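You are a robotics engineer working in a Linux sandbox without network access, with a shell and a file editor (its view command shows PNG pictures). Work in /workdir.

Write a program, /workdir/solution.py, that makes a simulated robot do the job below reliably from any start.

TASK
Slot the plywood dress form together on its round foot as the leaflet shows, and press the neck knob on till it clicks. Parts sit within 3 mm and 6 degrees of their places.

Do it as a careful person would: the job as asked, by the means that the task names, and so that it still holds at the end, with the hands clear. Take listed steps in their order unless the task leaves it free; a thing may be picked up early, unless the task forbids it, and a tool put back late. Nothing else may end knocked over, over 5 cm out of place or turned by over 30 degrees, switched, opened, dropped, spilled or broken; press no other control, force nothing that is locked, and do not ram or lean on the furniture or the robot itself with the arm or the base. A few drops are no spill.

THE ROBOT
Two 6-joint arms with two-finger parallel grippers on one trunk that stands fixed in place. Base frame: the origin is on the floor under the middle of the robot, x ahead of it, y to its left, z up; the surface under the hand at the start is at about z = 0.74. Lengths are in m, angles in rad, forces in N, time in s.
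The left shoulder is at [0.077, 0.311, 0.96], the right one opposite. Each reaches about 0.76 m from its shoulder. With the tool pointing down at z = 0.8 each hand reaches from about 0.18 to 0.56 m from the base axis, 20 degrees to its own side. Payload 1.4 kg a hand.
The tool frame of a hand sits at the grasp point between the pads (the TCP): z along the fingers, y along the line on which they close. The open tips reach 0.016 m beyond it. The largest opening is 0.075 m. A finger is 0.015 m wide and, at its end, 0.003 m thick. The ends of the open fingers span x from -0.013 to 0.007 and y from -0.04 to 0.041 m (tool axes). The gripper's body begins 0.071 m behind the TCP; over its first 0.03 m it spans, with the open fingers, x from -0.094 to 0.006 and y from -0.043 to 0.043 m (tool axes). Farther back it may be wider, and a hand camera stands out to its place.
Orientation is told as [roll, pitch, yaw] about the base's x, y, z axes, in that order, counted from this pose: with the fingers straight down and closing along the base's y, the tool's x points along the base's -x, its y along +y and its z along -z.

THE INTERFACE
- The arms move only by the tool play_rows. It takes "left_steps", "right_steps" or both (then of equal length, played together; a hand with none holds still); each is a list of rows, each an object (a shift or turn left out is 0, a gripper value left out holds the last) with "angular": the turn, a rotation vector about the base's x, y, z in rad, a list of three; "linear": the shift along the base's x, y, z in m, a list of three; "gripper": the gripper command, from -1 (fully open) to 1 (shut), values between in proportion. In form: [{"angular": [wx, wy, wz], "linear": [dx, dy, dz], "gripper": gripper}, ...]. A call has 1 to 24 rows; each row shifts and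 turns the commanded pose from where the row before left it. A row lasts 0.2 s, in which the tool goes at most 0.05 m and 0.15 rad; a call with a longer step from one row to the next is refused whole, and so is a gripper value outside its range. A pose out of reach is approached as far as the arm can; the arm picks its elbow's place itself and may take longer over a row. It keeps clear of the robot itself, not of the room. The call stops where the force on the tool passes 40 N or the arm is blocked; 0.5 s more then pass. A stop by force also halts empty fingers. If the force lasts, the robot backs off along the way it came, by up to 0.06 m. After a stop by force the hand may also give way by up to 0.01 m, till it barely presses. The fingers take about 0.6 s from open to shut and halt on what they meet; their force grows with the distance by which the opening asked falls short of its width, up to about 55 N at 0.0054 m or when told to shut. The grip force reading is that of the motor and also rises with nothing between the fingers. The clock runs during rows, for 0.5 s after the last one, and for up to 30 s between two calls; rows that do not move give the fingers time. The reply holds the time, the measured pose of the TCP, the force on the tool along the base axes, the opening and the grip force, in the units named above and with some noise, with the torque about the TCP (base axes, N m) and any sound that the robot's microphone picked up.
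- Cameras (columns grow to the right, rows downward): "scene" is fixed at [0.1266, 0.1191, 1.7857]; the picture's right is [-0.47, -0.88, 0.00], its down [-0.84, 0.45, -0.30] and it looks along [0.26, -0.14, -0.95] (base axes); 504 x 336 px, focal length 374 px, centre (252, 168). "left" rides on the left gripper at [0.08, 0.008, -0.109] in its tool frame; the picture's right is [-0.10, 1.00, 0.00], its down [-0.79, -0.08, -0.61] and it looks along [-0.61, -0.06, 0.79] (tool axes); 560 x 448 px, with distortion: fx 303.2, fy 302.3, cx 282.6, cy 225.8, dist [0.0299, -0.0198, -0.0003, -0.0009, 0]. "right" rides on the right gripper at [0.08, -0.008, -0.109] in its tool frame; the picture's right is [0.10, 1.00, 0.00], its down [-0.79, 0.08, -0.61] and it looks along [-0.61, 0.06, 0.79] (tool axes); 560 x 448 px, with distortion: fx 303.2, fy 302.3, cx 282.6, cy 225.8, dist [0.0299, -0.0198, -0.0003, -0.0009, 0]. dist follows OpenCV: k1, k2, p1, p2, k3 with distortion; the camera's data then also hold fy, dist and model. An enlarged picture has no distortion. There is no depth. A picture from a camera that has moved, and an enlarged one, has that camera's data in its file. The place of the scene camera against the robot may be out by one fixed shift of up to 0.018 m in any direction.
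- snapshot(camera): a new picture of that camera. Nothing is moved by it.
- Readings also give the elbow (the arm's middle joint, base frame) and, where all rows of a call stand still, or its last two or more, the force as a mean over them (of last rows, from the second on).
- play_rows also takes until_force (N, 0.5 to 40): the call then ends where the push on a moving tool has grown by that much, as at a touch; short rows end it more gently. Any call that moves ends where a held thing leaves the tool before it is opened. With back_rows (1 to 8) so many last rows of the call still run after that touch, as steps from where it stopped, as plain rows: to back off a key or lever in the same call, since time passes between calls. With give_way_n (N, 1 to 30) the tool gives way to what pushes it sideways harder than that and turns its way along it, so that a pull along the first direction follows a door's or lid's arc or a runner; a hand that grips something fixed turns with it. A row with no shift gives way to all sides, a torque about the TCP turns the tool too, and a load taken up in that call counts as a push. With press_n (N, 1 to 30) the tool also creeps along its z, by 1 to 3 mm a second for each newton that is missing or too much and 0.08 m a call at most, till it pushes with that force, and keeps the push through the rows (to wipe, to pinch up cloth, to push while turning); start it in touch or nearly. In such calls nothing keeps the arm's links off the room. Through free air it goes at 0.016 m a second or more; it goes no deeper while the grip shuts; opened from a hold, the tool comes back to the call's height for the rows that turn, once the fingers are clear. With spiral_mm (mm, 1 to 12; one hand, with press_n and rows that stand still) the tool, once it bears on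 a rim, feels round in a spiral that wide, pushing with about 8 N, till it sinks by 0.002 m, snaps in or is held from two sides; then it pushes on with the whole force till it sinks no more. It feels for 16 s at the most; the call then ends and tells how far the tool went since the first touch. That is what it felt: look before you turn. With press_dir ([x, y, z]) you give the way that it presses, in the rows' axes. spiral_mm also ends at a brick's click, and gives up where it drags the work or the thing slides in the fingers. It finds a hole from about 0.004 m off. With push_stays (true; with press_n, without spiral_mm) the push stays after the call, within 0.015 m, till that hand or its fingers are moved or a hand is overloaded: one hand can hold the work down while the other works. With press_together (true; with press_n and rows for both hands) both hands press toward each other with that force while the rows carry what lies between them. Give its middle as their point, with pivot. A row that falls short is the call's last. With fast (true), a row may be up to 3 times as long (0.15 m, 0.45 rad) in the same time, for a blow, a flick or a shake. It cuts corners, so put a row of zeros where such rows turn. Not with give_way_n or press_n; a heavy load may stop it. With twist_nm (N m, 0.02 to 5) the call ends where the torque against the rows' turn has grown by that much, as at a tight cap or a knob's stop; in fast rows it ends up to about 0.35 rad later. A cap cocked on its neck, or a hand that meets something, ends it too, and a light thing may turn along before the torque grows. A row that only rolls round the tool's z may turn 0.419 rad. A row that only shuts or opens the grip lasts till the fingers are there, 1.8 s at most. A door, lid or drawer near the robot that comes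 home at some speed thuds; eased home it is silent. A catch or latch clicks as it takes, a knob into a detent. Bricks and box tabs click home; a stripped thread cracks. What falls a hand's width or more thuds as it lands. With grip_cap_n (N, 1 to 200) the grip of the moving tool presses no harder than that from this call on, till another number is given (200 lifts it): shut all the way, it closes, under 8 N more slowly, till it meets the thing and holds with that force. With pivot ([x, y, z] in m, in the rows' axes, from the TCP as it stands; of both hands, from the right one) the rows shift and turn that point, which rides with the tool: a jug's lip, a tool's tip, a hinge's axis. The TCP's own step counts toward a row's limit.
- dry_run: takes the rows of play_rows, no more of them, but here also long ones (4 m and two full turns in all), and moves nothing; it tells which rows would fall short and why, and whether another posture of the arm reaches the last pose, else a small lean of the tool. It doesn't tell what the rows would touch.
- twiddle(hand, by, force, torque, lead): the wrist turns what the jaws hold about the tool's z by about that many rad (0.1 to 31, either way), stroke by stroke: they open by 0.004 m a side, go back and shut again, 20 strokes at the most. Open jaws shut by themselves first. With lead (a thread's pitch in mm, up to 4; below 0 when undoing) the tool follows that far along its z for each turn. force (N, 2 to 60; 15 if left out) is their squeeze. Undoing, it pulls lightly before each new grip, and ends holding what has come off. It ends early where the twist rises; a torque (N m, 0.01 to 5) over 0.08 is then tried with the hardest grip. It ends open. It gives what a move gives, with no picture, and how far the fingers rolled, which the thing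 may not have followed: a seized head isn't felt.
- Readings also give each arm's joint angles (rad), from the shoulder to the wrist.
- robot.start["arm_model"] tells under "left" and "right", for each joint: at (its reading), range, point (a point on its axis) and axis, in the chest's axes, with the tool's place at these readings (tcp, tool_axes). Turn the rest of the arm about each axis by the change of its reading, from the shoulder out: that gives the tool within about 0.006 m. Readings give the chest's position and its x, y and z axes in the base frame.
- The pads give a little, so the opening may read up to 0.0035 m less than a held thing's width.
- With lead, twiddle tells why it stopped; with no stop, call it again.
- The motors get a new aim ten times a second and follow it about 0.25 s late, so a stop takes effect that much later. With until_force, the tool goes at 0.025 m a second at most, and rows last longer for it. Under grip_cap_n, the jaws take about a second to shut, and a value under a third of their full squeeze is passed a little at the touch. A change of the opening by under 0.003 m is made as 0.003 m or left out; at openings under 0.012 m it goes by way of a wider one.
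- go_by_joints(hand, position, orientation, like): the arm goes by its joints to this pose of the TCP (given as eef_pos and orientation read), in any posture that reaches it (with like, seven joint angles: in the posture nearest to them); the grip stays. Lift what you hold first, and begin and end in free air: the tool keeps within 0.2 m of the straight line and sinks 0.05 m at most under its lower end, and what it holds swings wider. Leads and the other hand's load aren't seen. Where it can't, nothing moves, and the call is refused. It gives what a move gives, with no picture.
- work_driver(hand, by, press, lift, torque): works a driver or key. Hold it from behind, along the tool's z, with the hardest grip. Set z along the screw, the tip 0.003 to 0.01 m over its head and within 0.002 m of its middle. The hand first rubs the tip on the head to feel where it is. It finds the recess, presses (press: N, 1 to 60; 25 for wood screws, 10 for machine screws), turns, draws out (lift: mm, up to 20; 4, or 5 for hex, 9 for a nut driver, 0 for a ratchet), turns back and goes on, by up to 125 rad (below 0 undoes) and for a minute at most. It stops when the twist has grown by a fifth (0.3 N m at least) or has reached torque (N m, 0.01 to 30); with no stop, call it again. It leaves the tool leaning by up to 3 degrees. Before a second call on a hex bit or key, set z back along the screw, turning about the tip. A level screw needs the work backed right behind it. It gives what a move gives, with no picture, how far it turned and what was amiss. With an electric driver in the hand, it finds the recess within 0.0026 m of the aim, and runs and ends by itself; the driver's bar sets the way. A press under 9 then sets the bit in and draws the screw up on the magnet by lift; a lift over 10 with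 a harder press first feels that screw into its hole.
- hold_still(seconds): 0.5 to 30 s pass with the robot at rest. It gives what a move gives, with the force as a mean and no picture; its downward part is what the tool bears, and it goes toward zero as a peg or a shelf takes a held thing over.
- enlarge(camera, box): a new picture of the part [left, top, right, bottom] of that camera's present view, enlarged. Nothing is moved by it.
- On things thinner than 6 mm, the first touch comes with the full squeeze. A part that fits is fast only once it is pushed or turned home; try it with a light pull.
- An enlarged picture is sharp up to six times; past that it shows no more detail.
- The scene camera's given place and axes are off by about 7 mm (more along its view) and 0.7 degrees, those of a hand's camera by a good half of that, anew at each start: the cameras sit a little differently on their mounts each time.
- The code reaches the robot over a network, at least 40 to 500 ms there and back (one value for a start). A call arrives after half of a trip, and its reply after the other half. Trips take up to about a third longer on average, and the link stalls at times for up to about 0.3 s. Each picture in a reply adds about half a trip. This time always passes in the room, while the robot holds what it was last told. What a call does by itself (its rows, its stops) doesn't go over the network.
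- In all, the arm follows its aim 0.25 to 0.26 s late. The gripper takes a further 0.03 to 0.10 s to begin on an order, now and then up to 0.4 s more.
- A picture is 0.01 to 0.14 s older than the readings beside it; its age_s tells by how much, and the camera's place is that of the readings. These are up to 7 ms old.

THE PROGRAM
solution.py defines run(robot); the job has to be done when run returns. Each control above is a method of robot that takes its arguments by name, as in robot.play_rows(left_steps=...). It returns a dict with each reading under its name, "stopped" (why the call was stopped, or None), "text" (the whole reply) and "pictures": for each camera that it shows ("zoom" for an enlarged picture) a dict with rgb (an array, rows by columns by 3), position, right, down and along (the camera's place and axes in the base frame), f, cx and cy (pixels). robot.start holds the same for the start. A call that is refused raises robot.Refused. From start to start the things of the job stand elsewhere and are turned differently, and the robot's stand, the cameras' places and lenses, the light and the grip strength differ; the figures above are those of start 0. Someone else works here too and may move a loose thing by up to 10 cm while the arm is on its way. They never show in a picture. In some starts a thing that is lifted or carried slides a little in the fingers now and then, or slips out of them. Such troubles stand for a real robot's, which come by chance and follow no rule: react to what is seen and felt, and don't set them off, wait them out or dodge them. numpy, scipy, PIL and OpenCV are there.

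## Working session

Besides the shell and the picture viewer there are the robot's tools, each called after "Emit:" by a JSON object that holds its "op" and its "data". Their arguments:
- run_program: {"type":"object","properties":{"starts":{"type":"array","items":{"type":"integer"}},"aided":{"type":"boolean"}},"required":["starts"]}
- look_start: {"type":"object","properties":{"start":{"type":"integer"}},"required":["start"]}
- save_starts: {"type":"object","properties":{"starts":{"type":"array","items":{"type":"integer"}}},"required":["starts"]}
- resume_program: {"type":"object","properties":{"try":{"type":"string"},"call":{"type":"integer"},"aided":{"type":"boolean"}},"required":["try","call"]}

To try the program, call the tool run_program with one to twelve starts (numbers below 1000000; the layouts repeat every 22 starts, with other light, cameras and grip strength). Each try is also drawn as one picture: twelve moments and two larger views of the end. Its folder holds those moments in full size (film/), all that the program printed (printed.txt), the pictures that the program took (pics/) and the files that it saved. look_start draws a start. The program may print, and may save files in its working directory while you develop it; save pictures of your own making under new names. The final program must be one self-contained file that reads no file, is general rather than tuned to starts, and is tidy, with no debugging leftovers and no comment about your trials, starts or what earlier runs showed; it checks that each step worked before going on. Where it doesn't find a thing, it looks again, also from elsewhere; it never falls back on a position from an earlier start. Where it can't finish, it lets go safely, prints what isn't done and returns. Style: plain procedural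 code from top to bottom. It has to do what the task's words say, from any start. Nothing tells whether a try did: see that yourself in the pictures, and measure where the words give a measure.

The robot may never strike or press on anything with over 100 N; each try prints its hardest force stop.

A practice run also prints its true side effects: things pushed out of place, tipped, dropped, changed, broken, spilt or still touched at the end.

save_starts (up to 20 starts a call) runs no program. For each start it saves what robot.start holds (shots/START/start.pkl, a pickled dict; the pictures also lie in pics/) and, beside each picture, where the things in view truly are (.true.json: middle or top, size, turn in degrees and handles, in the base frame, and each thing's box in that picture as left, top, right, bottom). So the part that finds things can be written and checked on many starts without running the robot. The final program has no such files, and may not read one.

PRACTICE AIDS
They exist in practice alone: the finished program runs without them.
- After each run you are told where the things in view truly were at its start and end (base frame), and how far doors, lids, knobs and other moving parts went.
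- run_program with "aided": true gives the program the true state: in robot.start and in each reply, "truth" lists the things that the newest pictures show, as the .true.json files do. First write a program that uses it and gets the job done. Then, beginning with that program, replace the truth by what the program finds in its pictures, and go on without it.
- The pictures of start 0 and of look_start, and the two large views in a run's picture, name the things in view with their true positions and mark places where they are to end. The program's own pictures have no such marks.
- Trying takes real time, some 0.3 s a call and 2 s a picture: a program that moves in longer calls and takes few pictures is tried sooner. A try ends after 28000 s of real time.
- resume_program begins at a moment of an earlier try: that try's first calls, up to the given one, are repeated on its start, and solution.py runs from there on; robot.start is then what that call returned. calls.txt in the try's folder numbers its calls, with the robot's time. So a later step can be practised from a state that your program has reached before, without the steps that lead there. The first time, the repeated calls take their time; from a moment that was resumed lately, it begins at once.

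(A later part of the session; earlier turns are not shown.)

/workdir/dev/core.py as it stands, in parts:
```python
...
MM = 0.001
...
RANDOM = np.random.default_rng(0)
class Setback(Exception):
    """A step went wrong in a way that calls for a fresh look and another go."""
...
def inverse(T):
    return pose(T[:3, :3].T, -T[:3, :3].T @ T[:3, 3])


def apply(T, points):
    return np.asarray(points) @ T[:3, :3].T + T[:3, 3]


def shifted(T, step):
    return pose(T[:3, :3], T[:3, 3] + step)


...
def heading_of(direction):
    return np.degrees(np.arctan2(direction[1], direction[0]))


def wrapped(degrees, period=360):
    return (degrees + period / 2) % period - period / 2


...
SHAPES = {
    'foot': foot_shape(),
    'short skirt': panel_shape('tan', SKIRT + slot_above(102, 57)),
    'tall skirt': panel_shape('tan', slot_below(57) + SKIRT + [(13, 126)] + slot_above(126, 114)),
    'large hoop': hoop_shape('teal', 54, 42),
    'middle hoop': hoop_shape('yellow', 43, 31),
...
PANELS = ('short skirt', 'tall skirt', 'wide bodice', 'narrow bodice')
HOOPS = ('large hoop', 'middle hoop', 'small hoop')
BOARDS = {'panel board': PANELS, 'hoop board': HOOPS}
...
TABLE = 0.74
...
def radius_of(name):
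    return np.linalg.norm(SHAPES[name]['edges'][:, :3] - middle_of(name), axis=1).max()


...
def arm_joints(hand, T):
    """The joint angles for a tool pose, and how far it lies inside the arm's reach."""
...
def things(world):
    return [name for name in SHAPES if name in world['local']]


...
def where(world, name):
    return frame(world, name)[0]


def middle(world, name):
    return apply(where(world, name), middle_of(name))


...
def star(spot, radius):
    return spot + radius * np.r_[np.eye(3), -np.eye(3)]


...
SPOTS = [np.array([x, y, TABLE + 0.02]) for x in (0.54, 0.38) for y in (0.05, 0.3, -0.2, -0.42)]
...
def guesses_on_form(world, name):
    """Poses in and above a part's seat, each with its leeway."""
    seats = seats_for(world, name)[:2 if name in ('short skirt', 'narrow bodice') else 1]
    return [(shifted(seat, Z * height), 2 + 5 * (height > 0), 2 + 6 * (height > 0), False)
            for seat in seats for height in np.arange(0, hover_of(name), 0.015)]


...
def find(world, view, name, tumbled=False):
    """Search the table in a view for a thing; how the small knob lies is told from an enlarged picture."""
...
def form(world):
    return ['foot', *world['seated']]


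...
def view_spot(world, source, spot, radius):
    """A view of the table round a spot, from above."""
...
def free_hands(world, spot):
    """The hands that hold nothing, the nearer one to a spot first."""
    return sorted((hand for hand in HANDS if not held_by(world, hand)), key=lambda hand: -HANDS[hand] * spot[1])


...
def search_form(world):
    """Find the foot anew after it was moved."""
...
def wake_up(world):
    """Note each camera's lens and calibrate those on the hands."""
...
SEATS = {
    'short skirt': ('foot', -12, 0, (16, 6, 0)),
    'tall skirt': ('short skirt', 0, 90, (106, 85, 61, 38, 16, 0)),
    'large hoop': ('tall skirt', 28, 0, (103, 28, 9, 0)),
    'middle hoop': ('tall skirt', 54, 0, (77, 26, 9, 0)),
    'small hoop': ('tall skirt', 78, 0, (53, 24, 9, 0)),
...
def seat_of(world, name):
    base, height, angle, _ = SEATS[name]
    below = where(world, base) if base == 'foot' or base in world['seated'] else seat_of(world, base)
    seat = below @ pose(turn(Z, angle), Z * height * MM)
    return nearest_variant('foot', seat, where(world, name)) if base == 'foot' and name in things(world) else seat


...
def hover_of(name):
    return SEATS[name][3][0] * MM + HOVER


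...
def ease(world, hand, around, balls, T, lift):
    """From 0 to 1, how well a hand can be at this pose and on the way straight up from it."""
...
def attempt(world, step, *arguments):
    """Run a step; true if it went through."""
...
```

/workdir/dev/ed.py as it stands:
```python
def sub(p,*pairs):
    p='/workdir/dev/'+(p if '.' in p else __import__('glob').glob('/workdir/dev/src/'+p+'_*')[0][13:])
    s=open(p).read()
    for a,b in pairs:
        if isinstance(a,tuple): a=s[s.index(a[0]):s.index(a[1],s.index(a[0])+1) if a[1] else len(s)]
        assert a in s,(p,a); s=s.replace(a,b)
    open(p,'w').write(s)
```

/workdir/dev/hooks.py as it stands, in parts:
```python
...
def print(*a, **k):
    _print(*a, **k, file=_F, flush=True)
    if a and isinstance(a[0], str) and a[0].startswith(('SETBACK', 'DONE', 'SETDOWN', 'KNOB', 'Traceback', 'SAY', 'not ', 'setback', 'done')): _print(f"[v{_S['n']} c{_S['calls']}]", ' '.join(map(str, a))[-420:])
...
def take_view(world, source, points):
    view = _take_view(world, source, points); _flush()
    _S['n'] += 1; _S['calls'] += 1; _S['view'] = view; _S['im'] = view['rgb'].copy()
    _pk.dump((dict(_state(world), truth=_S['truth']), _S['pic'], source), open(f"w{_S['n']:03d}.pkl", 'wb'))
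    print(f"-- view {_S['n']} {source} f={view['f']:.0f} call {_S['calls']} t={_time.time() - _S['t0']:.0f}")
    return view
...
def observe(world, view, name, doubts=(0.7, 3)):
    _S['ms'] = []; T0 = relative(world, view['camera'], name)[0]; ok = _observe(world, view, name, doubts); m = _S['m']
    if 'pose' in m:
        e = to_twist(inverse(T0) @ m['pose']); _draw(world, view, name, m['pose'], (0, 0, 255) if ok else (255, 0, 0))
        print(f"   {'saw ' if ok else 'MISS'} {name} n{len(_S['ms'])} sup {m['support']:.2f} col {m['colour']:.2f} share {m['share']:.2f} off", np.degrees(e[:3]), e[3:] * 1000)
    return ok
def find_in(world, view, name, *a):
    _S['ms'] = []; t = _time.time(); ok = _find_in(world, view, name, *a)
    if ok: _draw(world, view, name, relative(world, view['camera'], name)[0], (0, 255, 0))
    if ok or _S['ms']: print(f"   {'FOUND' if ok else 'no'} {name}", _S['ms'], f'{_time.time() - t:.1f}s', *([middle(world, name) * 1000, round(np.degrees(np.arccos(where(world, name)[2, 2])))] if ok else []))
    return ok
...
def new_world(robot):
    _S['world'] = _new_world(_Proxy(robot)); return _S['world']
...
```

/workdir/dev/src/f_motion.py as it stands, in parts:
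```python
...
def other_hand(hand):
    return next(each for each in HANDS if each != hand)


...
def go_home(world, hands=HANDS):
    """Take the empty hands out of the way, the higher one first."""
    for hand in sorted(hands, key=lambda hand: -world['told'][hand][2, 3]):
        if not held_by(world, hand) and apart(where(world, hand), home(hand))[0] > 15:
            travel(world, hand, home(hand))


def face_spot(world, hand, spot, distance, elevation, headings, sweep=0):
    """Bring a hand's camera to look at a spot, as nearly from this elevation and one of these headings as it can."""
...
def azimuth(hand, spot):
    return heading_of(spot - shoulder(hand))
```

```bash
cd /workdir/dev; cat src/h_grips.py src/i_handling.py
```

```text
# ---------------------------------------------------------------- seats and grips

# In the leaflet's order: what each part sits on, how high and turned how far, and the heights above
# that seat at which it is lined up anew because another pair of edges is about to meet.
SEATS = {
    'short skirt': ('foot', -12, 0, (16, 6, 0)),
    'tall skirt': ('short skirt', 0, 90, (106, 85, 61, 38, 16, 0)),
    'large hoop': ('tall skirt', 28, 0, (103, 28, 9, 0)),
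    'middle hoop': ('tall skirt', 54, 0, (77, 26, 9, 0)),
    'small hoop': ('tall skirt', 78, 0, (53, 24, 9, 0)),
    'wide bodice': ('tall skirt', 102, 90, (28, 16, 0)),
    'narrow bodice': ('wide bodice', 24, 90, (68, 44, 28, 0)),
    'knob': ('wide bodice', 76, 0, (16, 2)),
}
# The point between the pads as its distance from the part's axis and its height, and the width there.
HOLDS = {'short skirt': (0, 68, 58), 'tall skirt': (0, 117, 26), 'wide bodice': (0, 86.5, 16),
         'narrow bodice': (0, 63, 16), 'large hoop': (47.8, 3, 12), 'middle hoop': (36.8, 3, 12),
         'small hoop': (0, 3, 64), 'knob': (0, 11, 26)}
HOVER = 0.010
PITCHES = range(-100, 101, 5)


def symmetry(name):
    """The least turn about its own axis that leaves a part as good as it was."""
    return 180 if name in PANELS else 90 if name == 'foot' else 0.01


def variants(name, T):
    step = max(symmetry(name), 10)
    return [T @ pose(turn(Z, angle)) for angle in np.arange(0, 360, step)]


def nearest_variant(name, T, near):
    """The pose T turned about its axis, as far as the part's symmetry allows, toward another."""
    R = T[:3, :3].T @ near[:3, :3]
    angle = np.degrees(np.arctan2(R[1, 0] - R[0, 1], R[0, 0] + R[1, 1]))
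    return T @ pose(turn(Z, angle - wrapped(angle, symmetry(name))))


def seat_of(world, name):
    base, height, angle, _ = SEATS[name]
    below = where(world, base) if base == 'foot' or base in world['seated'] else seat_of(world, base)
    seat = below @ pose(turn(Z, angle), Z * height * MM)
    return nearest_variant('foot', seat, where(world, name)) if base == 'foot' and name in things(world) else seat


def seats_for(world, name):
    return variants('foot' if SEATS[name][0] == 'foot' else name, seat_of(world, name))


def hover_of(name):
    return SEATS[name][3][0] * MM + HOVER


def open_width(name):
    return min(WIDEST, (HOLDS[name][2] + 22) * MM)


def grips(name, pitches):
    """Poses of the tool in a part's frame, by pitch and side; the fingers always close across the part's axis."""
    radius, height, _ = HOLDS[name]
    return {(pitch, side): pose(tool_axes(90, pitch), np.array([side, 0, height]) * MM - tool_axes(90, pitch) @ PAD)
            for pitch in pitches for side in {radius, -radius}}


def off_the_floor(around, balls, T):
    """The tool's pose raised till the fingertips just reach what a low part lies on."""
    gap = clearance(around, balls[balls[:, 2] > 0], T) if T[2, 3] < TABLE + 0.03 else 1
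    return shifted(T, Z * np.clip(-gap, 0, 7 * MM))


def ease(world, hand, around, balls, T, lift):
    """From 0 to 1, how well a hand can be at this pose and on the way straight up from it."""
    margin = min(joints_for(world, hand, shifted(T, Z * height))[1] for height in (0, lift))
    if margin < 0.004:
        return 0
    gap = min(clearance(around, balls, shifted(T, Z * height)) for height in (0.005, 0.015, 0.03, lift))
    reach, room = np.tanh(margin / 0.02), np.tanh(max(gap, 0) / 0.004)
    return 0.8 * min(reach, room) + 0.2 * reach * room


def ways_to_hold(world, name, poses, opening, lift, pitches, hands=HANDS):
    """For each hand and grip, the easiest way of holding the part at one of these poses: its ease and the tool's pose."""
    ways, balls = {}, gripper_balls(opening)
    on_blocks = name in HOOPS and TABLE + 0.012 < poses[0][2, 3] < TABLE + 0.022
    blocks = wrapped(heading_of(where(world, 'hoop board')[:3, 0]), 90) if 'hoop board' in things(world) else 0
    for hand in hands:
        around = surroundings(world, hand, [name])
        for key, G in grips(name, pitches).items():
            tools = [T @ G for T in poses if (T @ G)[2, 2] < 0.3 and abs((T @ G)[2, 1]) < 0.3]
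            tools = [T for T in tools if not on_blocks or abs(wrapped(heading_of(T[:3, 1]) - 90 - blocks, 180)) < 12]
            tools = [off_the_floor(around, balls, T) for T in tools if arm_joints(hand, T)[1] > -0.01]
            marks = [ease(world, hand, around, balls, T, lift) * (1 - abs(T[2, 1])) for T in tools]
            if max(marks, default=0) > 0.1:
                ways[hand, key] = max(marks), tools[np.argmax(marks)]
    return ways


def ways_to_take(world, name, pitches, T=None):
    return ways_to_hold(world, name, variants(name, where(world, name) if T is None else T), open_width(name), 0.04, pitches)


def ways_to_seat(world, name, seats, pitches, hands=HANDS):
    return ways_to_hold(world, name, seats, (HOLDS[name][2] + 2) * MM, hover_of(name), pitches, hands)


def best_way(taking, seating, whim=0):
    """The way of taking a part that serves best at its seat too, and a mark from 0 to 1 for it."""
    marks = {way: (0.9 * min(taking[way][0], seating[way][0]) + 0.1 * max(taking[way][0], seating[way][0]))
             / (1 + abs(way[1][0] - 42) / 80) for way in taking if way in seating}
    way = max(marks, key=lambda way: marks[way] + whim * RANDOM.random(), default=None)
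    return way, marks.get(way, 0)


def whim(world):
    """How much chance has a say in a choice: the more, the oftener the present part has gone wrong."""
    return min(0.1 * world['setbacks'].count(len(world['seated'])), 0.4)


def built_up_to(world, name):
    """A copy of the world in which all parts before this one sit in their seats."""
    built = dict(world, local=dict(world['local']), parent=dict(world['parent']), seated=list(world['seated']))
    for each in list(SEATS)[len(world['seated']):list(SEATS).index(name)]:
        base, height, angle, _ = SEATS[each]
        built['local'][each], built['parent'][each] = pose(turn(Z, angle), Z * height * MM), base
        built['seated'].append(each)
    return built


def prospect(world, name, T, seating):
    """From 0 to 1, how well a part that lies at this pose can be taken and seated."""
    crowding = np.clip(np.linalg.norm((T - where(world, 'foot'))[:2, 3]) / 0.05 - 2, 0.2, 1)
    return crowding * best_way(ways_to_take(world, name, {key[0] for _, key in seating}, T), seating)[1]


def askew(name, axes):
    """How many degrees a part with these axes is from lying so that it can be taken well."""
    tilt = np.degrees(np.arccos(np.clip(axes[2, 1 if name in PANELS else 2], -1, 1)))
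    return min(tilt, abs(tilt - (90 if name == 'knob' else 180)))


def lying(name, axes, spot):
    """The pose of a part with these axes that lies on a spot."""
    return pose(axes, spot - axes @ middle_of(name) * [1, 1, 0] - Z * (SHAPES[name]['edges'][:, :3] @ axes[2]).min())


# ---------------------------------------------------------------- handling

def tool_for(world, hand, name, T):
    """The tool's pose that brings the part it holds to this pose."""
    return T @ inverse(relative(world, hand, name)[0])


def take(world, hand, name, tool):
    """Come down on a part under the hand's own camera and shut the fingers on it."""
    G = inverse(where(world, name)) @ tool
    set_fingers(world, hand, open_width(name))
    travel(world, hand, shifted(tool, Z * 0.04))
    for height in (0.02, 0):
        for _ in range(3):
            if name not in look(world, hand, [name], things(world) if height else ()):
                raise Setback(f'the {name} is not where it was')
            goal = shifted(nearest_variant(name, where(world, name), tool @ inverse(G)) @ G, Z * height)
            if np.linalg.norm((goal - where(world, hand))[:2, 3]) < 0.004:
                break
            settle(world, hand, shifted(goal, Z * 0.02), 1.5)
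        nudge(world, hand, goal)
    if name not in HOOPS and look(world, hand, [name]):
        goal = nearest_variant(name, where(world, name), tool @ inverse(G)) @ G
    settle(world, hand, goal, 1)
    width = set_fingers(world, hand, 0)
    if not -5 < width / MM - HOLDS[name][2] < 3:
        set_fingers(world, hand, open_width(name))
        raise Setback(f'the fingers did not close on the {name} as they should')


def lift_clear(world, hand, name, least):
    """Raise a held part by so much, or till it hovers if it is on the form."""
    _, height, aside, _ = misfit(world, name)
    rise(world, hand, max(least, (hover_of(name) - height * MM) * (aside < 30)))


def pick(world, hand, name, tool):
    """Take a part, lift it clear and see how it sits in the fingers."""
    take(world, hand, name, tool)
    attach(world, name, hand)
    world['P'] += 1.5 ** 2 * unrest(world, name)
    world['racked'].discard(name)
    lift_clear(world, hand, name, 0.04)
    look(world, hand, [name])


def watch(world, hand, name):
    """Look at a part and the form beneath it with the other hand's camera and with the holder's."""
    above = min(where(world, name)[2, 3], seat_of(world, name)[2, 3] + SEATS[name][3][0] * MM) - 0.06
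    sights = [look(world, each, [name, SEATS[name][0]], form(world), above) for each in (other_hand(hand), hand)]
    return any(name in seen and len(seen) > 1 for seen in sights)


def misfit(world, name):
    """A part's seat, its height above it and its distance from the seat's axis in mm, and the angle between them."""
    T = where(world, name)
    seat = nearest_variant(name, seat_of(world, name), T)
    offset = (inverse(seat) @ T)[:3, 3] / MM
    return seat, offset[2], np.hypot(*offset[:2]), apart(seat, T)[1]


def bring(world, hand, name, seat):
    """Carry a part to hover over its seat, and bring the other hand's camera to watch."""
    top = hover_of(name)
    travel(world, hand, tool_for(world, hand, name, shifted(seat, Z * top)))
    heading = heading_of(where(world, hand)[:3, 1]) - 90
    face_spot(world, other_hand(hand), seat[:3, 3] + Z * (top / 2 + 0.02), 0.27, (25, 40, 15)[round(10 * whim(world)) % 3],
              [heading + 60 * HANDS[hand], heading + 120 * HANDS[hand]], top)


def lower(world, hand, name):
    """Lower a part into its seat stop by stop; push on where it rubs, draw back and line it up anew where it jams."""
    stops, level, goes, jams = SEATS[name][3], 0, 0, 0
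    for _ in range(40):
        if not watch(world, hand, name):
            raise Setback(f'the {name} cannot be seen over the form')
        seat, height, aside, angle = misfit(world, name)
        print('LOWER', name, level, stops[level], f'h {height:.1f} aside {aside:.2f} angle {angle:.2f} lag {lag(world, hand):.1f}')
        arrived = not level or height < stops[level] + 2.5
        if arrived and level == len(stops) - 1:
            return
        goes += arrived
        lined_up = (level or goes > 1) and aside < 0.8 and angle < 0.8 or goes > (1 if level else 4)
        if arrived and lined_up:
            level, goes = level + 1, 0
        goal = tool_for(world, hand, name, seat @ pose(place=Z * (stops[level] - (level == len(stops) - 1)) * MM))
        if arrived and not lined_up:
            if lag(world, hand) > 8:
                slacken(world, hand)
            settle(world, hand, goal, 1 if level else 0.6, relative(world, hand, name)[0][:3, 3])
        elif arrived or lag(world, hand) < 12:
            nudge(world, hand, goal, 0.005, 50)
        elif jams < 3:
            level, goes, jams = level - 1, 0, jams + 1
            slacken(world, hand)
            rise(world, hand, max(stops[level] - height, 5) * MM)
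        else:
            break
    raise Setback(f'the {name} would not go into its seat')


def let_go(world, hand, name, parent, lift):
    if lag(world, hand) > 5:
        slacken(world, hand)
    attach(world, name, parent)
    set_fingers(world, hand, (HOLDS[name][2] + (5 if HOLDS[name][0] else 14)) * MM)
    world['P'] += unrest(world, name)
    rise(world, hand, lift)


def set_down(world, hand, name):
    """Lay a part on a free spot, turned so that a new grip can bring it to its seat."""
    G, around, balls = relative(world, hand, name)[0], surroundings(world, hand), gripper_balls(open_width(name))
    built, options = built_up_to(world, name), []
    seating = ways_to_seat(built, name, seats_for(built, name), PITCHES[::2])
    for spot in free_spots(world, hand, radius_of(name))[:16:2]:
        for heading in range(-120, 121, 20):
            turned = [tool_axes(heading, pitch) @ G[:3, :3] for pitch in range(-45, 50, 3)]
            for axes in sorted((R for R in turned if askew(name, R) < 16), key=lambda R: askew(name, R)):
                T = lying(name, axes, spot)
                tool = off_the_floor(around, balls, T @ inverse(G))
                mark = ease(world, hand, around, balls, tool, 0.04)
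                if mark > 0.6:
                    mark = prospect(built, name, T, seating) + mark / 5 - askew(name, axes) / 100
                    options.append((mark + whim(world) * RANDOM.random(), tool))
                    break
        if any(mark > 0.7 + whim(world) for mark, _ in options):
            break
    if not options:
        raise Setback(f'there is no way to lay the {name} down')
    mark, tool = max(options, key=lambda option: option[0])
    print('SETDOWN', name, round(mark, 2), tool[:3, 3], round(heading_of(tool[:3, 1]) - 90), round(np.degrees(np.arccos(-tool[2, 2]))))
    travel(world, hand, shifted(tool, Z * 0.03))
    nudge(world, hand, shifted(tool, -Z * MM), 0.004, 25)
    let_go(world, hand, name, None, 0.06)
    forget(world, name)
    find(world, take_view(world, hand, star(world['last_seen'][name], radius_of(name) + 0.05)), name, True)


def turn_form(world):
    """Turn the foot by its top panel, as little as will do, so that all further panels can be brought to it."""
    handle, pitches = [name for name in world['seated'] if name in PANELS][-1], range(20, 71, 10)
    taking = {name: ways_to_take(world, name, pitches) for name in PANELS if name in things(world) and name not in world['seated']}
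    taking = {name: ways or {(hand, (50, 0)): (1, None) for hand in HANDS} for name, ways in taking.items()}
    holding, options = ways_to_take(world, handle, range(30, 61, 10)), []
    for angle in sorted(range(-48, 49, 4), key=abs):
        move = swivel(where(world, 'foot')[:3, 3], angle)
        worst = min(best_way(ways, ways_to_seat(world, name, [move @ T for T in seats_for(world, name)], pitches,
                                                {hand for hand, _ in ways}))[1] for name, ways in taking.items())
        mark, hand, tool = max(((min(mark, 50 * joints_for(world, hand, shifted(move @ T, Z * 0.04))[1]), hand, T)
                                for (hand, _), (mark, T) in holding.items()), key=lambda way: way[0], default=(0, None, None))
        toll = abs(angle) / 300 + 0.25 * (abs(world['turned'] + angle) > 26) + 0.15
        options.append((min(worst, 3 * mark) - toll if angle else worst, angle, hand, tool))
        if options[-1][0] > 0.55:
            break
    print('TURN', [(round(float(o[0]), 2), o[1]) for o in options])
    _, angle, hand, tool = max(options, key=lambda option: option[0])
    if angle:
        take(world, hand, handle, tool)
        start, foot = where(world, hand), where(world, 'foot')
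        moves = [swivel(foot[:3, 3], part) for part in np.linspace(0, angle, abs(angle) // 2 + 1)]
        play(world, hand, follow([aim_for(world, hand, move @ start) for move in moves], 0.01))
        world['local']['foot'], world['turned'] = moves[-1] @ foot, world['turned'] + angle
        loosen(world, 'foot', (0, 0, 2, 2, 2, 0))
        let_go(world, hand, handle, SEATS[handle][0], 0.04)
        if handle not in look(world, hand, [handle, 'foot'], world['seated']):
            raise Setback('the form is not where it was turned to')
        go_home(world)


def press_knob(world):
    """Grip the knob where it rests on the neck and press it straight down, harder each time, till it clicks."""
    go_home(world)
    ways = ways_to_take(world, 'knob', range(20, 71, 5))
    if not ways:
        raise Setback('there is no grip for pressing the knob')
    hand, grip = max(ways, key=lambda way: ways[way][0] - way[1][0] / 80)
    print('PRESS', hand, grip, ways[hand, grip][0])
    take(world, hand, 'knob', ways[hand, grip][1])
    for force in (18, 23, 29):
        joints = arm_joints(hand, world['told'][hand])[0]
        aims = [arm_chain(hand, joints + pressing(hand, joints) * part)[2] for part in np.linspace(0, force, 12)]
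        heard = str(play(world, hand, follow(aims + aims[::-1], 0.045)).get('heard'))
        if 'snap' in heard or 'click' in heard:
            world['clicked'] = True
            break
    let_go(world, hand, 'knob', SEATS['knob'][0], 0.04)
    if not world['clicked']:
        raise Setback('the knob did not click')
```

```bash
cd /workdir/dev; cat src/j_task.py; cat build.sh; cat hooks.py; cat t10.py; cat off.py
```

```text
# ---------------------------------------------------------------- the job

def pick_to_lay_down(world, name):
    """Pick a part up with a grip by which it can be laid down better."""
    taking = ways_to_take(world, name, range(-145, 146, 5))
    if not taking:
        raise Setback(f'there is no way to take the {name}')
    way = max(taking, key=lambda way: taking[way][0] - abs(abs(way[1][0]) - 90) / 100 + whim(world) * RANDOM.random())
    print('PLAN lay', name, way, round(taking[way][0], 2), 'heading', round(heading_of(taking[way][1][:3, 1]) - 90), 'tilt', round(np.degrees(np.arccos(where(world, name)[2, 2]))))
    pick(world, way[0], name, taking[way][1])


def lay_down_load(world):
    for hand in HANDS:
        if held_by(world, hand):
            set_down(world, hand, held_by(world, hand))


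def ready_knob(world):
    """While the table is still open, lay the knob so that it can be taken safely beside the finished form."""
    for goes_left in (3, 2, 1, 0):
        lay_down_load(world)
        for name in ('foot', 'knob'):
            if name not in things(world):
                search(world, name)
        go_home(world)
        built = built_up_to(world, 'knob')
        seating = ways_to_seat(built, 'knob', seats_for(built, 'knob'), PITCHES)
        print('KNOB', round(prospect(built, 'knob', where(world, 'knob'), seating), 2), middle(world, 'knob'), round(np.degrees(np.arccos(where(world, 'knob')[2, 2]))))
        if not goes_left or prospect(built, 'knob', where(world, 'knob'), seating) > 0.4:
            return
        pick_to_lay_down(world, 'knob')


def fetch(world, name):
    """Pick a part up, if possible with a grip that serves at its seat."""
    go_home(world)
    if name in PANELS and world['seated']:
        turn_form(world)
    taking = ways_to_take(world, name, PITCHES)
    seating = ways_to_seat(world, name, seats_for(world, name), {key[0] for _, key in taking})
    way, mark = best_way(taking, seating, whim(world))
    if mark < 0.15:
        return pick_to_lay_down(world, name)
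    print('PLAN', name, way, round(mark, 2), round(taking[way][0], 2), 'heading', round(heading_of(taking[way][1][:3, 1]) - 90), 'tilt', round(np.degrees(np.arccos(where(world, name)[2, 2]))))
    pick(world, way[0], name, taking[way][1])


def fit(world, hand, name):
    """Seat the part that a hand holds; where its grip does not allow that, lay it down."""
    go_home(world)
    seats, around, balls = seats_for(world, name), surroundings(world, hand), gripper_balls((HOLDS[name][2] + 2) * MM)
    marks = [ease(world, hand, around, balls, tool_for(world, hand, name, T), hover_of(name)) for T in seats]
    print('FIT', name, round(max(marks), 2))
    if max(marks) < 0.1:
        return set_down(world, hand, name)
    bring(world, hand, name, seats[np.argmax(marks)])
    lower(world, hand, name)
    let_go(world, hand, name, SEATS[name][0], SEATS[name][3][0] * MM if name in HOOPS else 0.04)
    if not watch(world, hand, name) or not sits(world, name):
        attach(world, name, None)
        raise Setback(f'the {name} did not stay in its seat')
    print('SEATED', name, np.array(misfit(world, name)[1:]))
    world['seated'].append(name)


def sits(world, name):
    _, height, aside, angle = misfit(world, name)
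    return height < (3.5 if name == 'knob' and not world['clicked'] else 2) and aside < 2.5 and angle < 4


def inspect(world):
    """Look at the form from both sides; returns what was seen of it."""
    seen, spot = set(), middle(world, 'foot') + Z * 0.08
    for hand in free_hands(world, spot):
        go_home(world, [other_hand(hand)])
        face_spot(world, hand, spot, 0.34, 25, [azimuth(hand, spot)])
        seen |= look(world, hand, form(world))
    return seen


def draw_back(world):
    """Take each hand off whatever it was at."""
    for hand in HANDS:
        slacken(world, hand)
        name = held_by(world, hand)
        if name:
            set_fingers(world, hand, 0)
            lift_clear(world, hand, name, 0)
            loosen(world, name, (5, 5, 5, 3, 3, 3))
            look(world, hand, [name])
        elif clearance(surroundings(world, hand), hand_balls(world, hand), where(world, hand)) < 0.02:
            set_fingers(world, hand, world['reply'][hand + '_opening'] + 0.006)
            rise(world, hand, 0.04)


def recover(world, name):
    """Draw the hands back, and find out anew where the form and the part are."""
    draw_back(world)
    if 'foot' not in things(world):
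        return
    seen, top = inspect(world), form(world)[-1]
    if len(seen) < len(form(world)) / 2 or 'foot' not in seen and len(seen) < 2:
        search_form(world)
    elif top != 'foot' and len(free_hands(world, Z)) == 2 and not (top in seen and sits(world, top)):
        name = world['seated'].pop()
        attach(world, name, None)
    if name in things(world) and not world['parent'][name]:
        spot = middle(world, name)
        hand = free_hands(world, spot)[0]
        go_home(world, [other_hand(hand)])
        face_spot(world, hand, spot, 0.3, 40, [azimuth(hand, spot) / 2])
        if name not in look(world, hand, [name], form(world)):
            forget(world, name)


def advance(world, name):
    """Do the next thing that brings a part nearer to its seat."""
    if 'foot' not in things(world):
        search(world, 'foot')
    elif name not in things(world):
        search(world, name)
    elif name in world['seated']:
        press_knob(world)
    elif world['parent'][name] in HANDS:
        fit(world, world['parent'][name], name)
    elif sits(world, name):
        attach(world, name, SEATS[name][0])
        world['seated'].append(name)
    else:
        fetch(world, name)


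def report(world):
    """Have a last look at the form and say what is not done."""
    seen = inspect(world) if world['seated'] else set()
    unfitted = [name for name in SEATS if name not in world['seated'] or name in seen and not sits(world, name)]
    unseen = [name for name in world['seated'] if name not in seen]
    for what, names in (('not done: not in its seat', unfitted), ('not confirmed by the last look', unseen)):
        if names:
            print(f'{what}: {", ".join(names)}')
    print('done: the knob has clicked' if world['clicked'] else 'not done: the knob has not clicked')


def attempt(world, step, *arguments):
    """Run a step; true if it went through."""
    try:
        step(world, *arguments)
        return True
    except (Setback, world['robot'].Refused, np.linalg.LinAlgError) as setback:
        print(f'setback: {setback}')
        world['setbacks'].append(len(world['seated']))
        return False


def run(robot):
    world = new_world(robot)
    wake_up(world)
    attempt(world, survey)
    for _ in range(4):
        if attempt(world, ready_knob):
            break
        attempt(world, recover, 'knob')
    attempt(world, lay_down_load)
    for _ in range(80):
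        name = next((name for name in SEATS if name not in world['seated']), 'knob')
        if world['clicked'] or len(world['setbacks']) > 15:
            break
        if not attempt(world, advance, name):
            attempt(world, recover, name)
    for step in (lay_down_load, report, go_home):
        attempt(world, step)
#!/bin/bash
# build.sh [test file | final]
cd /workdir/dev
cat src/*.py > core.py
if [ "$1" = final ]; then cp core.py ../solution.py; else cat core.py hooks.py $1 > ../solution.py; fi
python3 -c "import ast;ast.parse(open('/workdir/solution.py').read())"


# ================= dev hooks =================
import pickle as _pk, time as _time, copy as _copy, os as _os, traceback as _tb
np.set_printoptions(precision=2, suppress=True, linewidth=200)
_S = dict(n=0, view=None, im=None, t0=_time.time(), truth=None, calls=0)
_LOG = []; _print = print; _F = open('log.txt', 'w')
def print(*a, **k):
    _print(*a, **k, file=_F, flush=True)
    if a and isinstance(a[0], str) and a[0].startswith(('SETBACK', 'DONE', 'SETDOWN', 'KNOB', 'Traceback', 'SAY', 'not ', 'setback', 'done')): _print(f"[v{_S['n']} c{_S['calls']}]", ' '.join(map(str, a))[-420:])
_TRUE = {'weighted round foot': 'foot', 'short skirt panel': 'short skirt', 'tall skirt panel': 'tall skirt', 'wide bodice panel': 'wide bodice', 'narrow bodice panel': 'narrow bodice', 'large hoop': 'large hoop', 'middle hoop': 'middle hoop', 'small hoop': 'small hoop', 'neck knob': 'knob'}
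def _state(world):
    return _copy.deepcopy({k: ({a: b for a, b in v.items() if a not in ('pictures', 'truth', 'arm_model')} if k == 'reply' else v) for k, v in world.items() if k != 'robot'})
def _flush():
    if _S['im'] is not None:
        im = _S['im'][::-1, ::-1] if _S['view']['camera'] != 'scene' else _S['im']
        im = np.ascontiguousarray(im[:, :, ::-1]); cv2.putText(im, str(_S['n']), (3, 22), 0, 0.8, (0, 0, 255), 2)
        cv2.imwrite(f"v{_S['n']:03d}.jpg", im, [cv2.IMWRITE_JPEG_QUALITY, 90])
_make_view, _take_view, _measure, _observe, _find_in, _play = make_view, take_view, measure, observe, find_in, play
def make_view(picture, camera, white):
    _S['pic'] = picture
    return _make_view(picture, camera, white)
def take_view(world, source, points):
    view = _take_view(world, source, points); _flush()
    _S['n'] += 1; _S['calls'] += 1; _S['view'] = view; _S['im'] = view['rgb'].copy()
    _pk.dump((dict(_state(world), truth=_S['truth']), _S['pic'], source), open(f"w{_S['n']:03d}.pkl", 'wb'))
    print(f"-- view {_S['n']} {source} f={view['f']:.0f} call {_S['calls']} t={_time.time() - _S['t0']:.0f}")
    return view
def measure(view, name, T, covariance, racked, others):
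    m = _measure(view, name, T, covariance, racked, others); _S['m'] = m; _S.setdefault('ms', []).append((round(float(m['support']), 2), round(float(m['colour']), 2), round(float(m['share']), 2)))
    return m
def _draw(world, view, name, T, colour):
    if _S['im'] is None: return
    E = visible(view, name, T, name in world['racked'], screens(world, view['camera'], name))[0]
    for u, v in project(view, apply(T, E[:, :3])): cv2.circle(_S['im'], (int(u * 16), int(v * 16)), 6, colour, -1, cv2.LINE_AA, 4)
_take_in = take_in
def take_in(world, camera, name, match):
    _S['m'] = match; return _take_in(world, camera, name, match)
def observe(world, view, name, doubts=(0.7, 3)):
    _S['ms'] = []; T0 = relative(world, view['camera'], name)[0]; ok = _observe(world, view, name, doubts); m = _S['m']
    if 'pose' in m:
        e = to_twist(inverse(T0) @ m['pose']); _draw(world, view, name, m['pose'], (0, 0, 255) if ok else (255, 0, 0))
        print(f"   {'saw ' if ok else 'MISS'} {name} n{len(_S['ms'])} sup {m['support']:.2f} col {m['colour']:.2f} share {m['share']:.2f} off", np.degrees(e[:3]), e[3:] * 1000)
    return ok
def find_in(world, view, name, *a):
    _S['ms'] = []; t = _time.time(); ok = _find_in(world, view, name, *a)
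    if ok: _draw(world, view, name, relative(world, view['camera'], name)[0], (0, 255, 0))
    if ok or _S['ms']: print(f"   {'FOUND' if ok else 'no'} {name}", _S['ms'], f'{_time.time() - t:.1f}s', *([middle(world, name) * 1000, round(np.degrees(np.arccos(where(world, name)[2, 2])))] if ok else []))
    return ok
_arms_meet = arms_meet
def arms_meet(world, hand, way, sweep):
    r = _arms_meet(world, hand, way, sweep); _S['calls'] += 1
    if 'short' in _S['dry']: print('   DRY', hand, r, _S['dry'][:300].replace('\n', ' | '))
    return r
def play(world, hand, rows, **options):
    r = _play(world, hand, rows, **options); _S['calls'] += (len(rows) + 23) // 24
    s = sum(np.array(x.get('linear', [0, 0, 0.])) for x in rows) * 1000
    print(f"   play {hand} {len(rows)} rows", s, rows[-1].get('gripper', ''), 'at', np.array(r[hand + '_eef_pos']) * 1000, 'F', r[hand + '_contact_force'], 'open', r[hand + '_opening'], f'lag {lag(world, hand):.0f}', r['stopped'] or '', r.get('heard') or '', [l for l in r['text'].split('\n') if 'reach' in l or 'left the' in l] or '')
    if r['stopped'] or 'out of reach' in r['text']: print('SAY', r['stopped'], [l for l in r['text'].split('\n') if 'reach' in l])
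    return r
def _report(world):
    for t in world['robot'].start.get('truth', []):
        n = _TRUE.get(t['name'])
        if n in things(world): print('  start truth', n, (middle(world, n) - t['centre']) * 1000, t['tilt'])
    for h in HANDS: print(h, 'joints', np.degrees(world['x'][SLOTS[h + ' joints']]), 'cam', world['x'][SLOTS[h + ' camera']][3:] * 1000, 'base', np.degrees(world['x'][SLOTS[h + ' base']][:3]), world['x'][SLOTS[h + ' base']][3:] * 1000)
_new_world, _run = new_world, run
class _Proxy:
    def __init__(self, robot): self._r = robot
    def __getattr__(self, k):
        f = getattr(self._r, k)
        if k == 'dry_run':
            def d(**kw):
                r = f(**kw); _S['dry'] = r['text']; return r
            return d
        if k not in ('enlarge', 'snapshot'): return f
        def g(**kw):
            r = f(**kw); _S['truth'] = {_TRUE.get(t['name']): t for t in r.get('truth', [])}; return r
        return g
_watch = watch
def watch(world, hand, name):
    ok = _watch(world, hand, name); t = _S['truth']; base = SEATS[name][0]
    if t and name in t and base in t:
        d = np.array(t[name]['centre']) - t[base]['centre']; R = where(world, name)[:3, :3]
        print('   TRUE-ERR (part axes)', (middle(world, name) - middle(world, base) - d) @ R * 1000, 'true rel', d @ R * 1000, 'tilts', t[name]['tilt'], t[base]['tilt'])
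    return ok
def _resume(robot, run, n=None):
    world = _pk.load(open(f'/workdir/runs/{run}/' + (f'w{n:03d}.pkl' if n else 'wend.pkl'), 'rb'))
    world = world[0] if n else world
    world['robot'] = _Proxy(robot); _S['world'] = world; _S['n'] = 500
    if 'lens' not in world:
        world['lens'] = {s: dict(f=374. if s == 'scene' else 303.2, centre=np.array((252., 168) if s == 'scene' else (282.6, 225.8)), size=np.array((504, 336) if s == 'scene' else (560, 448)), white=world['white'][s]) for s in world['white']}
    return world
def new_world(robot):
    _S['world'] = _new_world(_Proxy(robot)); return _S['world']
def run(robot):
    try: (_test if '_test' in globals() else _run)(robot)
    except Exception: print(_tb.format_exc())
    finally: _flush(); _pk.dump(_state(_S['world']), open('wend.pkl', 'wb')); _print('views', _S['n'], 'calls', _S['calls'], 'real', round(_time.time() - _S['t0']), 'sim', _S['world']['reply']['time_s'])

# fault injection: drops
_FAULTS = {
 # key: rounded foot truth -> list of (part, phase, share)
}
def _start_no():
    import re
    for p in (_os.getcwd(), *_os.listdir('.')):
        m = re.search(r'start(\d+)', p)
        if m: return int(m.group(1))
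_move, _bring, _lower, _lift_clear = move, bring, lower, lift_clear
def _drop(world, hand):
    name = held_by(world, hand); _S['faults'].pop(0)
    print('SAY DROP', name, middle(world, name) * 1000)
    play(world, hand, [{'gripper': float(np.clip(1 - 2 * (world['reply'][hand + '_opening'] + 0.012) / WIDEST, -1, 1))}, {}, {}])
    play(world, hand, [{'gripper': 1}])
def _due(world, hand, phase):
    return _S['faults'] and _S['faults'][0][:2] == (held_by(world, hand), phase)
def move(world, hand, rows, leeway=15):
    if _due(world, hand, _S.get('phase')) and len(rows) > 3:
        k = max(1, int(len(rows) * _S['faults'][0][2]))
        play(world, hand, rows[:k]); _drop(world, hand); rows = [{}]
    return _move(world, hand, rows, leeway)
def _phased(f, phase):
    def g(*a):
        _S['phase'] = phase
        try: return f(*a)
        finally: _S['phase'] = None
    return g
bring, lift_clear = _phased(bring, 'carry'), _phased(lift_clear, 'lift')
def _test(robot):
    f = next(t for t in robot.start['truth'] if 'foot' in t['name'])['centre']
    key = min(_PLAN, key=lambda k: np.hypot(k[0] / 1000 - f[0], k[1] / 1000 - f[1]))
    _S['faults'] = list(_PLAN[key]); print('SAY', _os.getcwd(), _start_no(), _S['faults'])
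    _run(robot)
_PLAN = {
 (476, 0): [('short skirt', 'carry', 0.5)],
 (470, 26): [('wide bodice', 'carry', 0.4)],
 (516, 42): [('large hoop', 'carry', 0.5), ('narrow bodice', 'lift', 1)],
 (487, 70): [('tall skirt', 'carry', 0.6)],
}
# offline helpers
import pickle,sys,time,types,os,glob
sys.path.insert(0,'/workdir/dev'); import core as S
from core import *
np.set_printoptions(precision=2, suppress=True, linewidth=200)
def load(run,n):
    w,pic,src=pickle.load(open(f'/workdir/runs/{run}/w{n:03d}.pkl','rb'))
    v=make_view(pic,src+' camera'*(src in HANDS),w['lens'][src]['white'] if 'lens' in w else w['white'].get(src,0))
    return w,v
def draw(v,items,scale=2,flip=True,crop=None):
    im=cv2.resize(v['rgb'],None,fx=scale,fy=scale,interpolation=cv2.INTER_CUBIC)
    for pts,col in items:
        for u,vv in (project(v,pts)+0.5)*scale-0.5: cv2.circle(im,(int(u*16),int(vv*16)),12,col,-1,cv2.LINE_AA,4)
    if crop is not None:
        c=(project(v,crop)*scale); a=np.maximum(c.min(0).astype(int)-30,0); b=c.max(0).astype(int)+30
        im=im[a[1]:b[1],a[0]:b[0]]
    return im[::-1,::-1] if flip else im
def save(path,*ims):
    h=max(i.shape[0] for i in ims)
    cv2.imwrite(path,np.hstack([np.pad(i,((0,h-i.shape[0]),(0,0),(0,0))) for i in ims])[:,:,::-1])
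def edge_score(v,name,T,racked,others,sel=None):
    """mean closeness of model edges to picture edges after a pose fit"""
    E=visible(v,name,T,racked,others)[0]
    if len(E)<20: return 0,T
    cov=about(np.eye(4),middle_of(name),(2,2,2,3,3,3))
    seen,_,sup=fit_edges(v,E,T,np.zeros(6),cov)
    P=apply(seen,E[:,:3]); fin=max(0.8,0.22*MM*v['f']/P[:,2].mean())
    off,sure=edge_offsets(v,project(v,P),edge_normals(seen,E)[0],fin)
    return np.mean(sure*np.exp(-0.5*(off/fin/0.7)**2)),seen
def refit(name,make,p,steps,cases,rounds=3):
    p=dict(p)
    def sc(q,upd=False):
        SHAPES[name]=make(**q); r=[edge_score(c[0],name,*c[1:]) for c in cases]
        if upd:
            for c,x in zip(cases,r): c[1]=x[1]
        return np.mean([x[0] for x in r])
    best=sc(p,True); print('start',best)
    for it in range(rounds):
        for k,s in steps.items():
            s=s/2**it
            for d in (s,-s):
                moved=False
                while True:
                    q={**p,k:p[k]+d}; x=sc(q)
                    if x<=best: break
                    p,best,moved=q,x,True
                if moved: break
        best=sc(p,True); print(round(best,3),{k:round(x,2) for k,x in p.items()})
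    return p
```

```bash
cd /workdir/dev; cp -r src src_026; cat ed.py; python3 - <<'E'
from ed import sub
sub('g',
(("def survey(world):","def search_form(world):"),
'''def likely_spot(world, name):
    """Where a thing was last seen, else amid the things that belong with it."""
    fellows = next((parts for board, parts in BOARDS.items() if name in (board, *parts)), ())
    spots = [middle(world, each) for each in fellows if each in things(world) and each not in world['seated']]
    return world['last_seen'].get(name, np.mean(spots or SPOTS[:1], axis=0))


def table_views(world, near, radius):
    """Views round a spot and then all over the table, with every camera and never twice from the same standpoint."""
    near = np.clip(near, (0.34, -0.5, 0), (0.62, 0.5, TABLE + 0.02))
    for choice, wider in ((0, 0), (-1, 0.05)):
        for spot in [near] + sorted(SPOTS, key=lambda spot: np.linalg.norm(spot - near)):
            spot = spot + RANDOM.normal(0, (0.015, 0.03, 0)) * (1 if spot is not near else 0.4)
            for source in (free_hands(world, spot)[choice * (abs(spot[1]) < 0.25)], 'scene'):
                yield view_spot(world, source, spot, radius + wider)


def find_on_table(world, name, count=None):
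    """Search so many views for a thing, starting where it is likely to be; true if it was found."""
    views = islice(table_views(world, likely_spot(world, name), max(0.13, radius_of(name))), count)
    return any(find(world, view, name) or name in PANELS + HOOPS and find(world, view, name, True) for view in views)


def survey(world):
    """Look over the table with both hands' cameras, then look again for each thing that is still missing."""
    go_home(world)
    order = ('foot', 'tall skirt', 'short skirt', 'wide bodice', 'narrow bodice', *HOOPS, *BOARDS, 'knob')
    for spot in SPOTS:
        missing = [name for name in order if name not in things(world)]
        if set(missing) <= set(BOARDS):
            break
        view = view_spot(world, free_hands(world, spot)[0], spot, 0.18)
        for name in missing:
            if name not in BOARDS or len(set(BOARDS[name]) & set(things(world))) > 1:
                find(world, view, name)
    for name in order:
        if name not in things(world):
            find_on_table(world, name, 2 if name in BOARDS else 8)


def search(world, name):
    """Look for a lost thing on the form, if it was lost there, and then on the table."""
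    last = likely_spot(world, name)
    if name in SEATS and np.linalg.norm((last - middle(world, 'foot'))[:2]) < 0.08:
        for hand in free_hands(world, last):
            spot = seat_of(world, name)[:3, 3] + Z * hover_of(name) / 2
            go_home(world, [other_hand(hand)])
            face_spot(world, hand, spot, 0.3, 30, [azimuth(hand, spot)])
            view = take_view(world, hand, star(spot, 0.1))
            for each in form(world):
                observe(world, view, each)
            if find_in(world, view, name, guesses_on_form(world, name), 0.35):
                return
    if not find_on_table(world, name):
        raise Setback(f'the {name} cannot be found')


'''))
sub('h',
(("def off_the_floor(","def ease("),
'''def off_the_floor(name, T, G, balls):
    """The tool's pose for a grip on a part, raised till the fingertips just reach the floor if the part lies on one."""
    floor = apply(T, SHAPES[name]['edges'][:, :3])[:, 2].min()
    depth = floor - apply(T @ G, balls[balls[:, 2] > 0, :3])[:, 2].min()
    return shifted(T @ G, Z * np.clip(depth, 0, 7 * MM) * (floor < TABLE + 0.012))


'''),
('''            tools = [T @ G for T in poses if (T @ G)[2, 2] < 0.3 and abs((T @ G)[2, 1]) < 0.3]
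            tools = [T for T in tools if not on_blocks or abs(wrapped(heading_of(T[:3, 1]) - 90 - blocks, 180)) < 12]
            tools = [off_the_floor(around, balls, T) for T in tools if arm_joints(hand, T)[1] > -0.01]
''','''            tools = [off_the_floor(name, T, G, balls) for T in poses
                     if (T @ G)[2, 2] < 0.3 and abs((T @ G)[2, 1]) < 0.3 and arm_joints(hand, T @ G)[1] > -0.01]
            tools = [T for T in tools if not on_blocks or abs(wrapped(heading_of(T[:3, 1]) - 90 - blocks, 180)) < 12]
'''))
sub('i',("off_the_floor(around, balls, T @ inverse(G))","off_the_floor(name, T, inverse(G), balls)"))
E
grep -n "off_the_floor\|def search_form" src/*.py
cat > t11.py <<'E'

def _test(robot):
    world = new_world(robot)
    wake_up(world)
    attempt(world, survey)
    print('SAY missing', [n for n in SHAPES if n not in things(world)], {n: ((middle(world, n) * 1000).round().tolist(), round(wrapped(heading_of(where(world, n)[:3, 0]), 180))) for n in BOARDS if n in things(world)})
E
./build.sh t11.py
```

```text
def sub(p,*pairs):
    p='/workdir/dev/'+(p if '.' in p else __import__('glob').glob('/workdir/dev/src/'+p+'_*')[0][13:])
    s=open(p).read()
    for a,b in pairs:
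        if isinstance(a,tuple): a=s[s.index(a[0]):s.index(a[1],s.index(a[0])+1) if a[1] else len(s)]
        assert a in s,(p,a); s=s.replace(a,b)
    open(p,'w').write(s)
src/g_finding.py:203:def search_form(world):
src/h_grips.py:66:def off_the_floor(name, T, G, balls):
src/h_grips.py:91:            tools = [off_the_floor(name, T, G, balls) for T in poses
src/i_handling.py:121:                tool = off_the_floor(name, T, inverse(G), balls)
```

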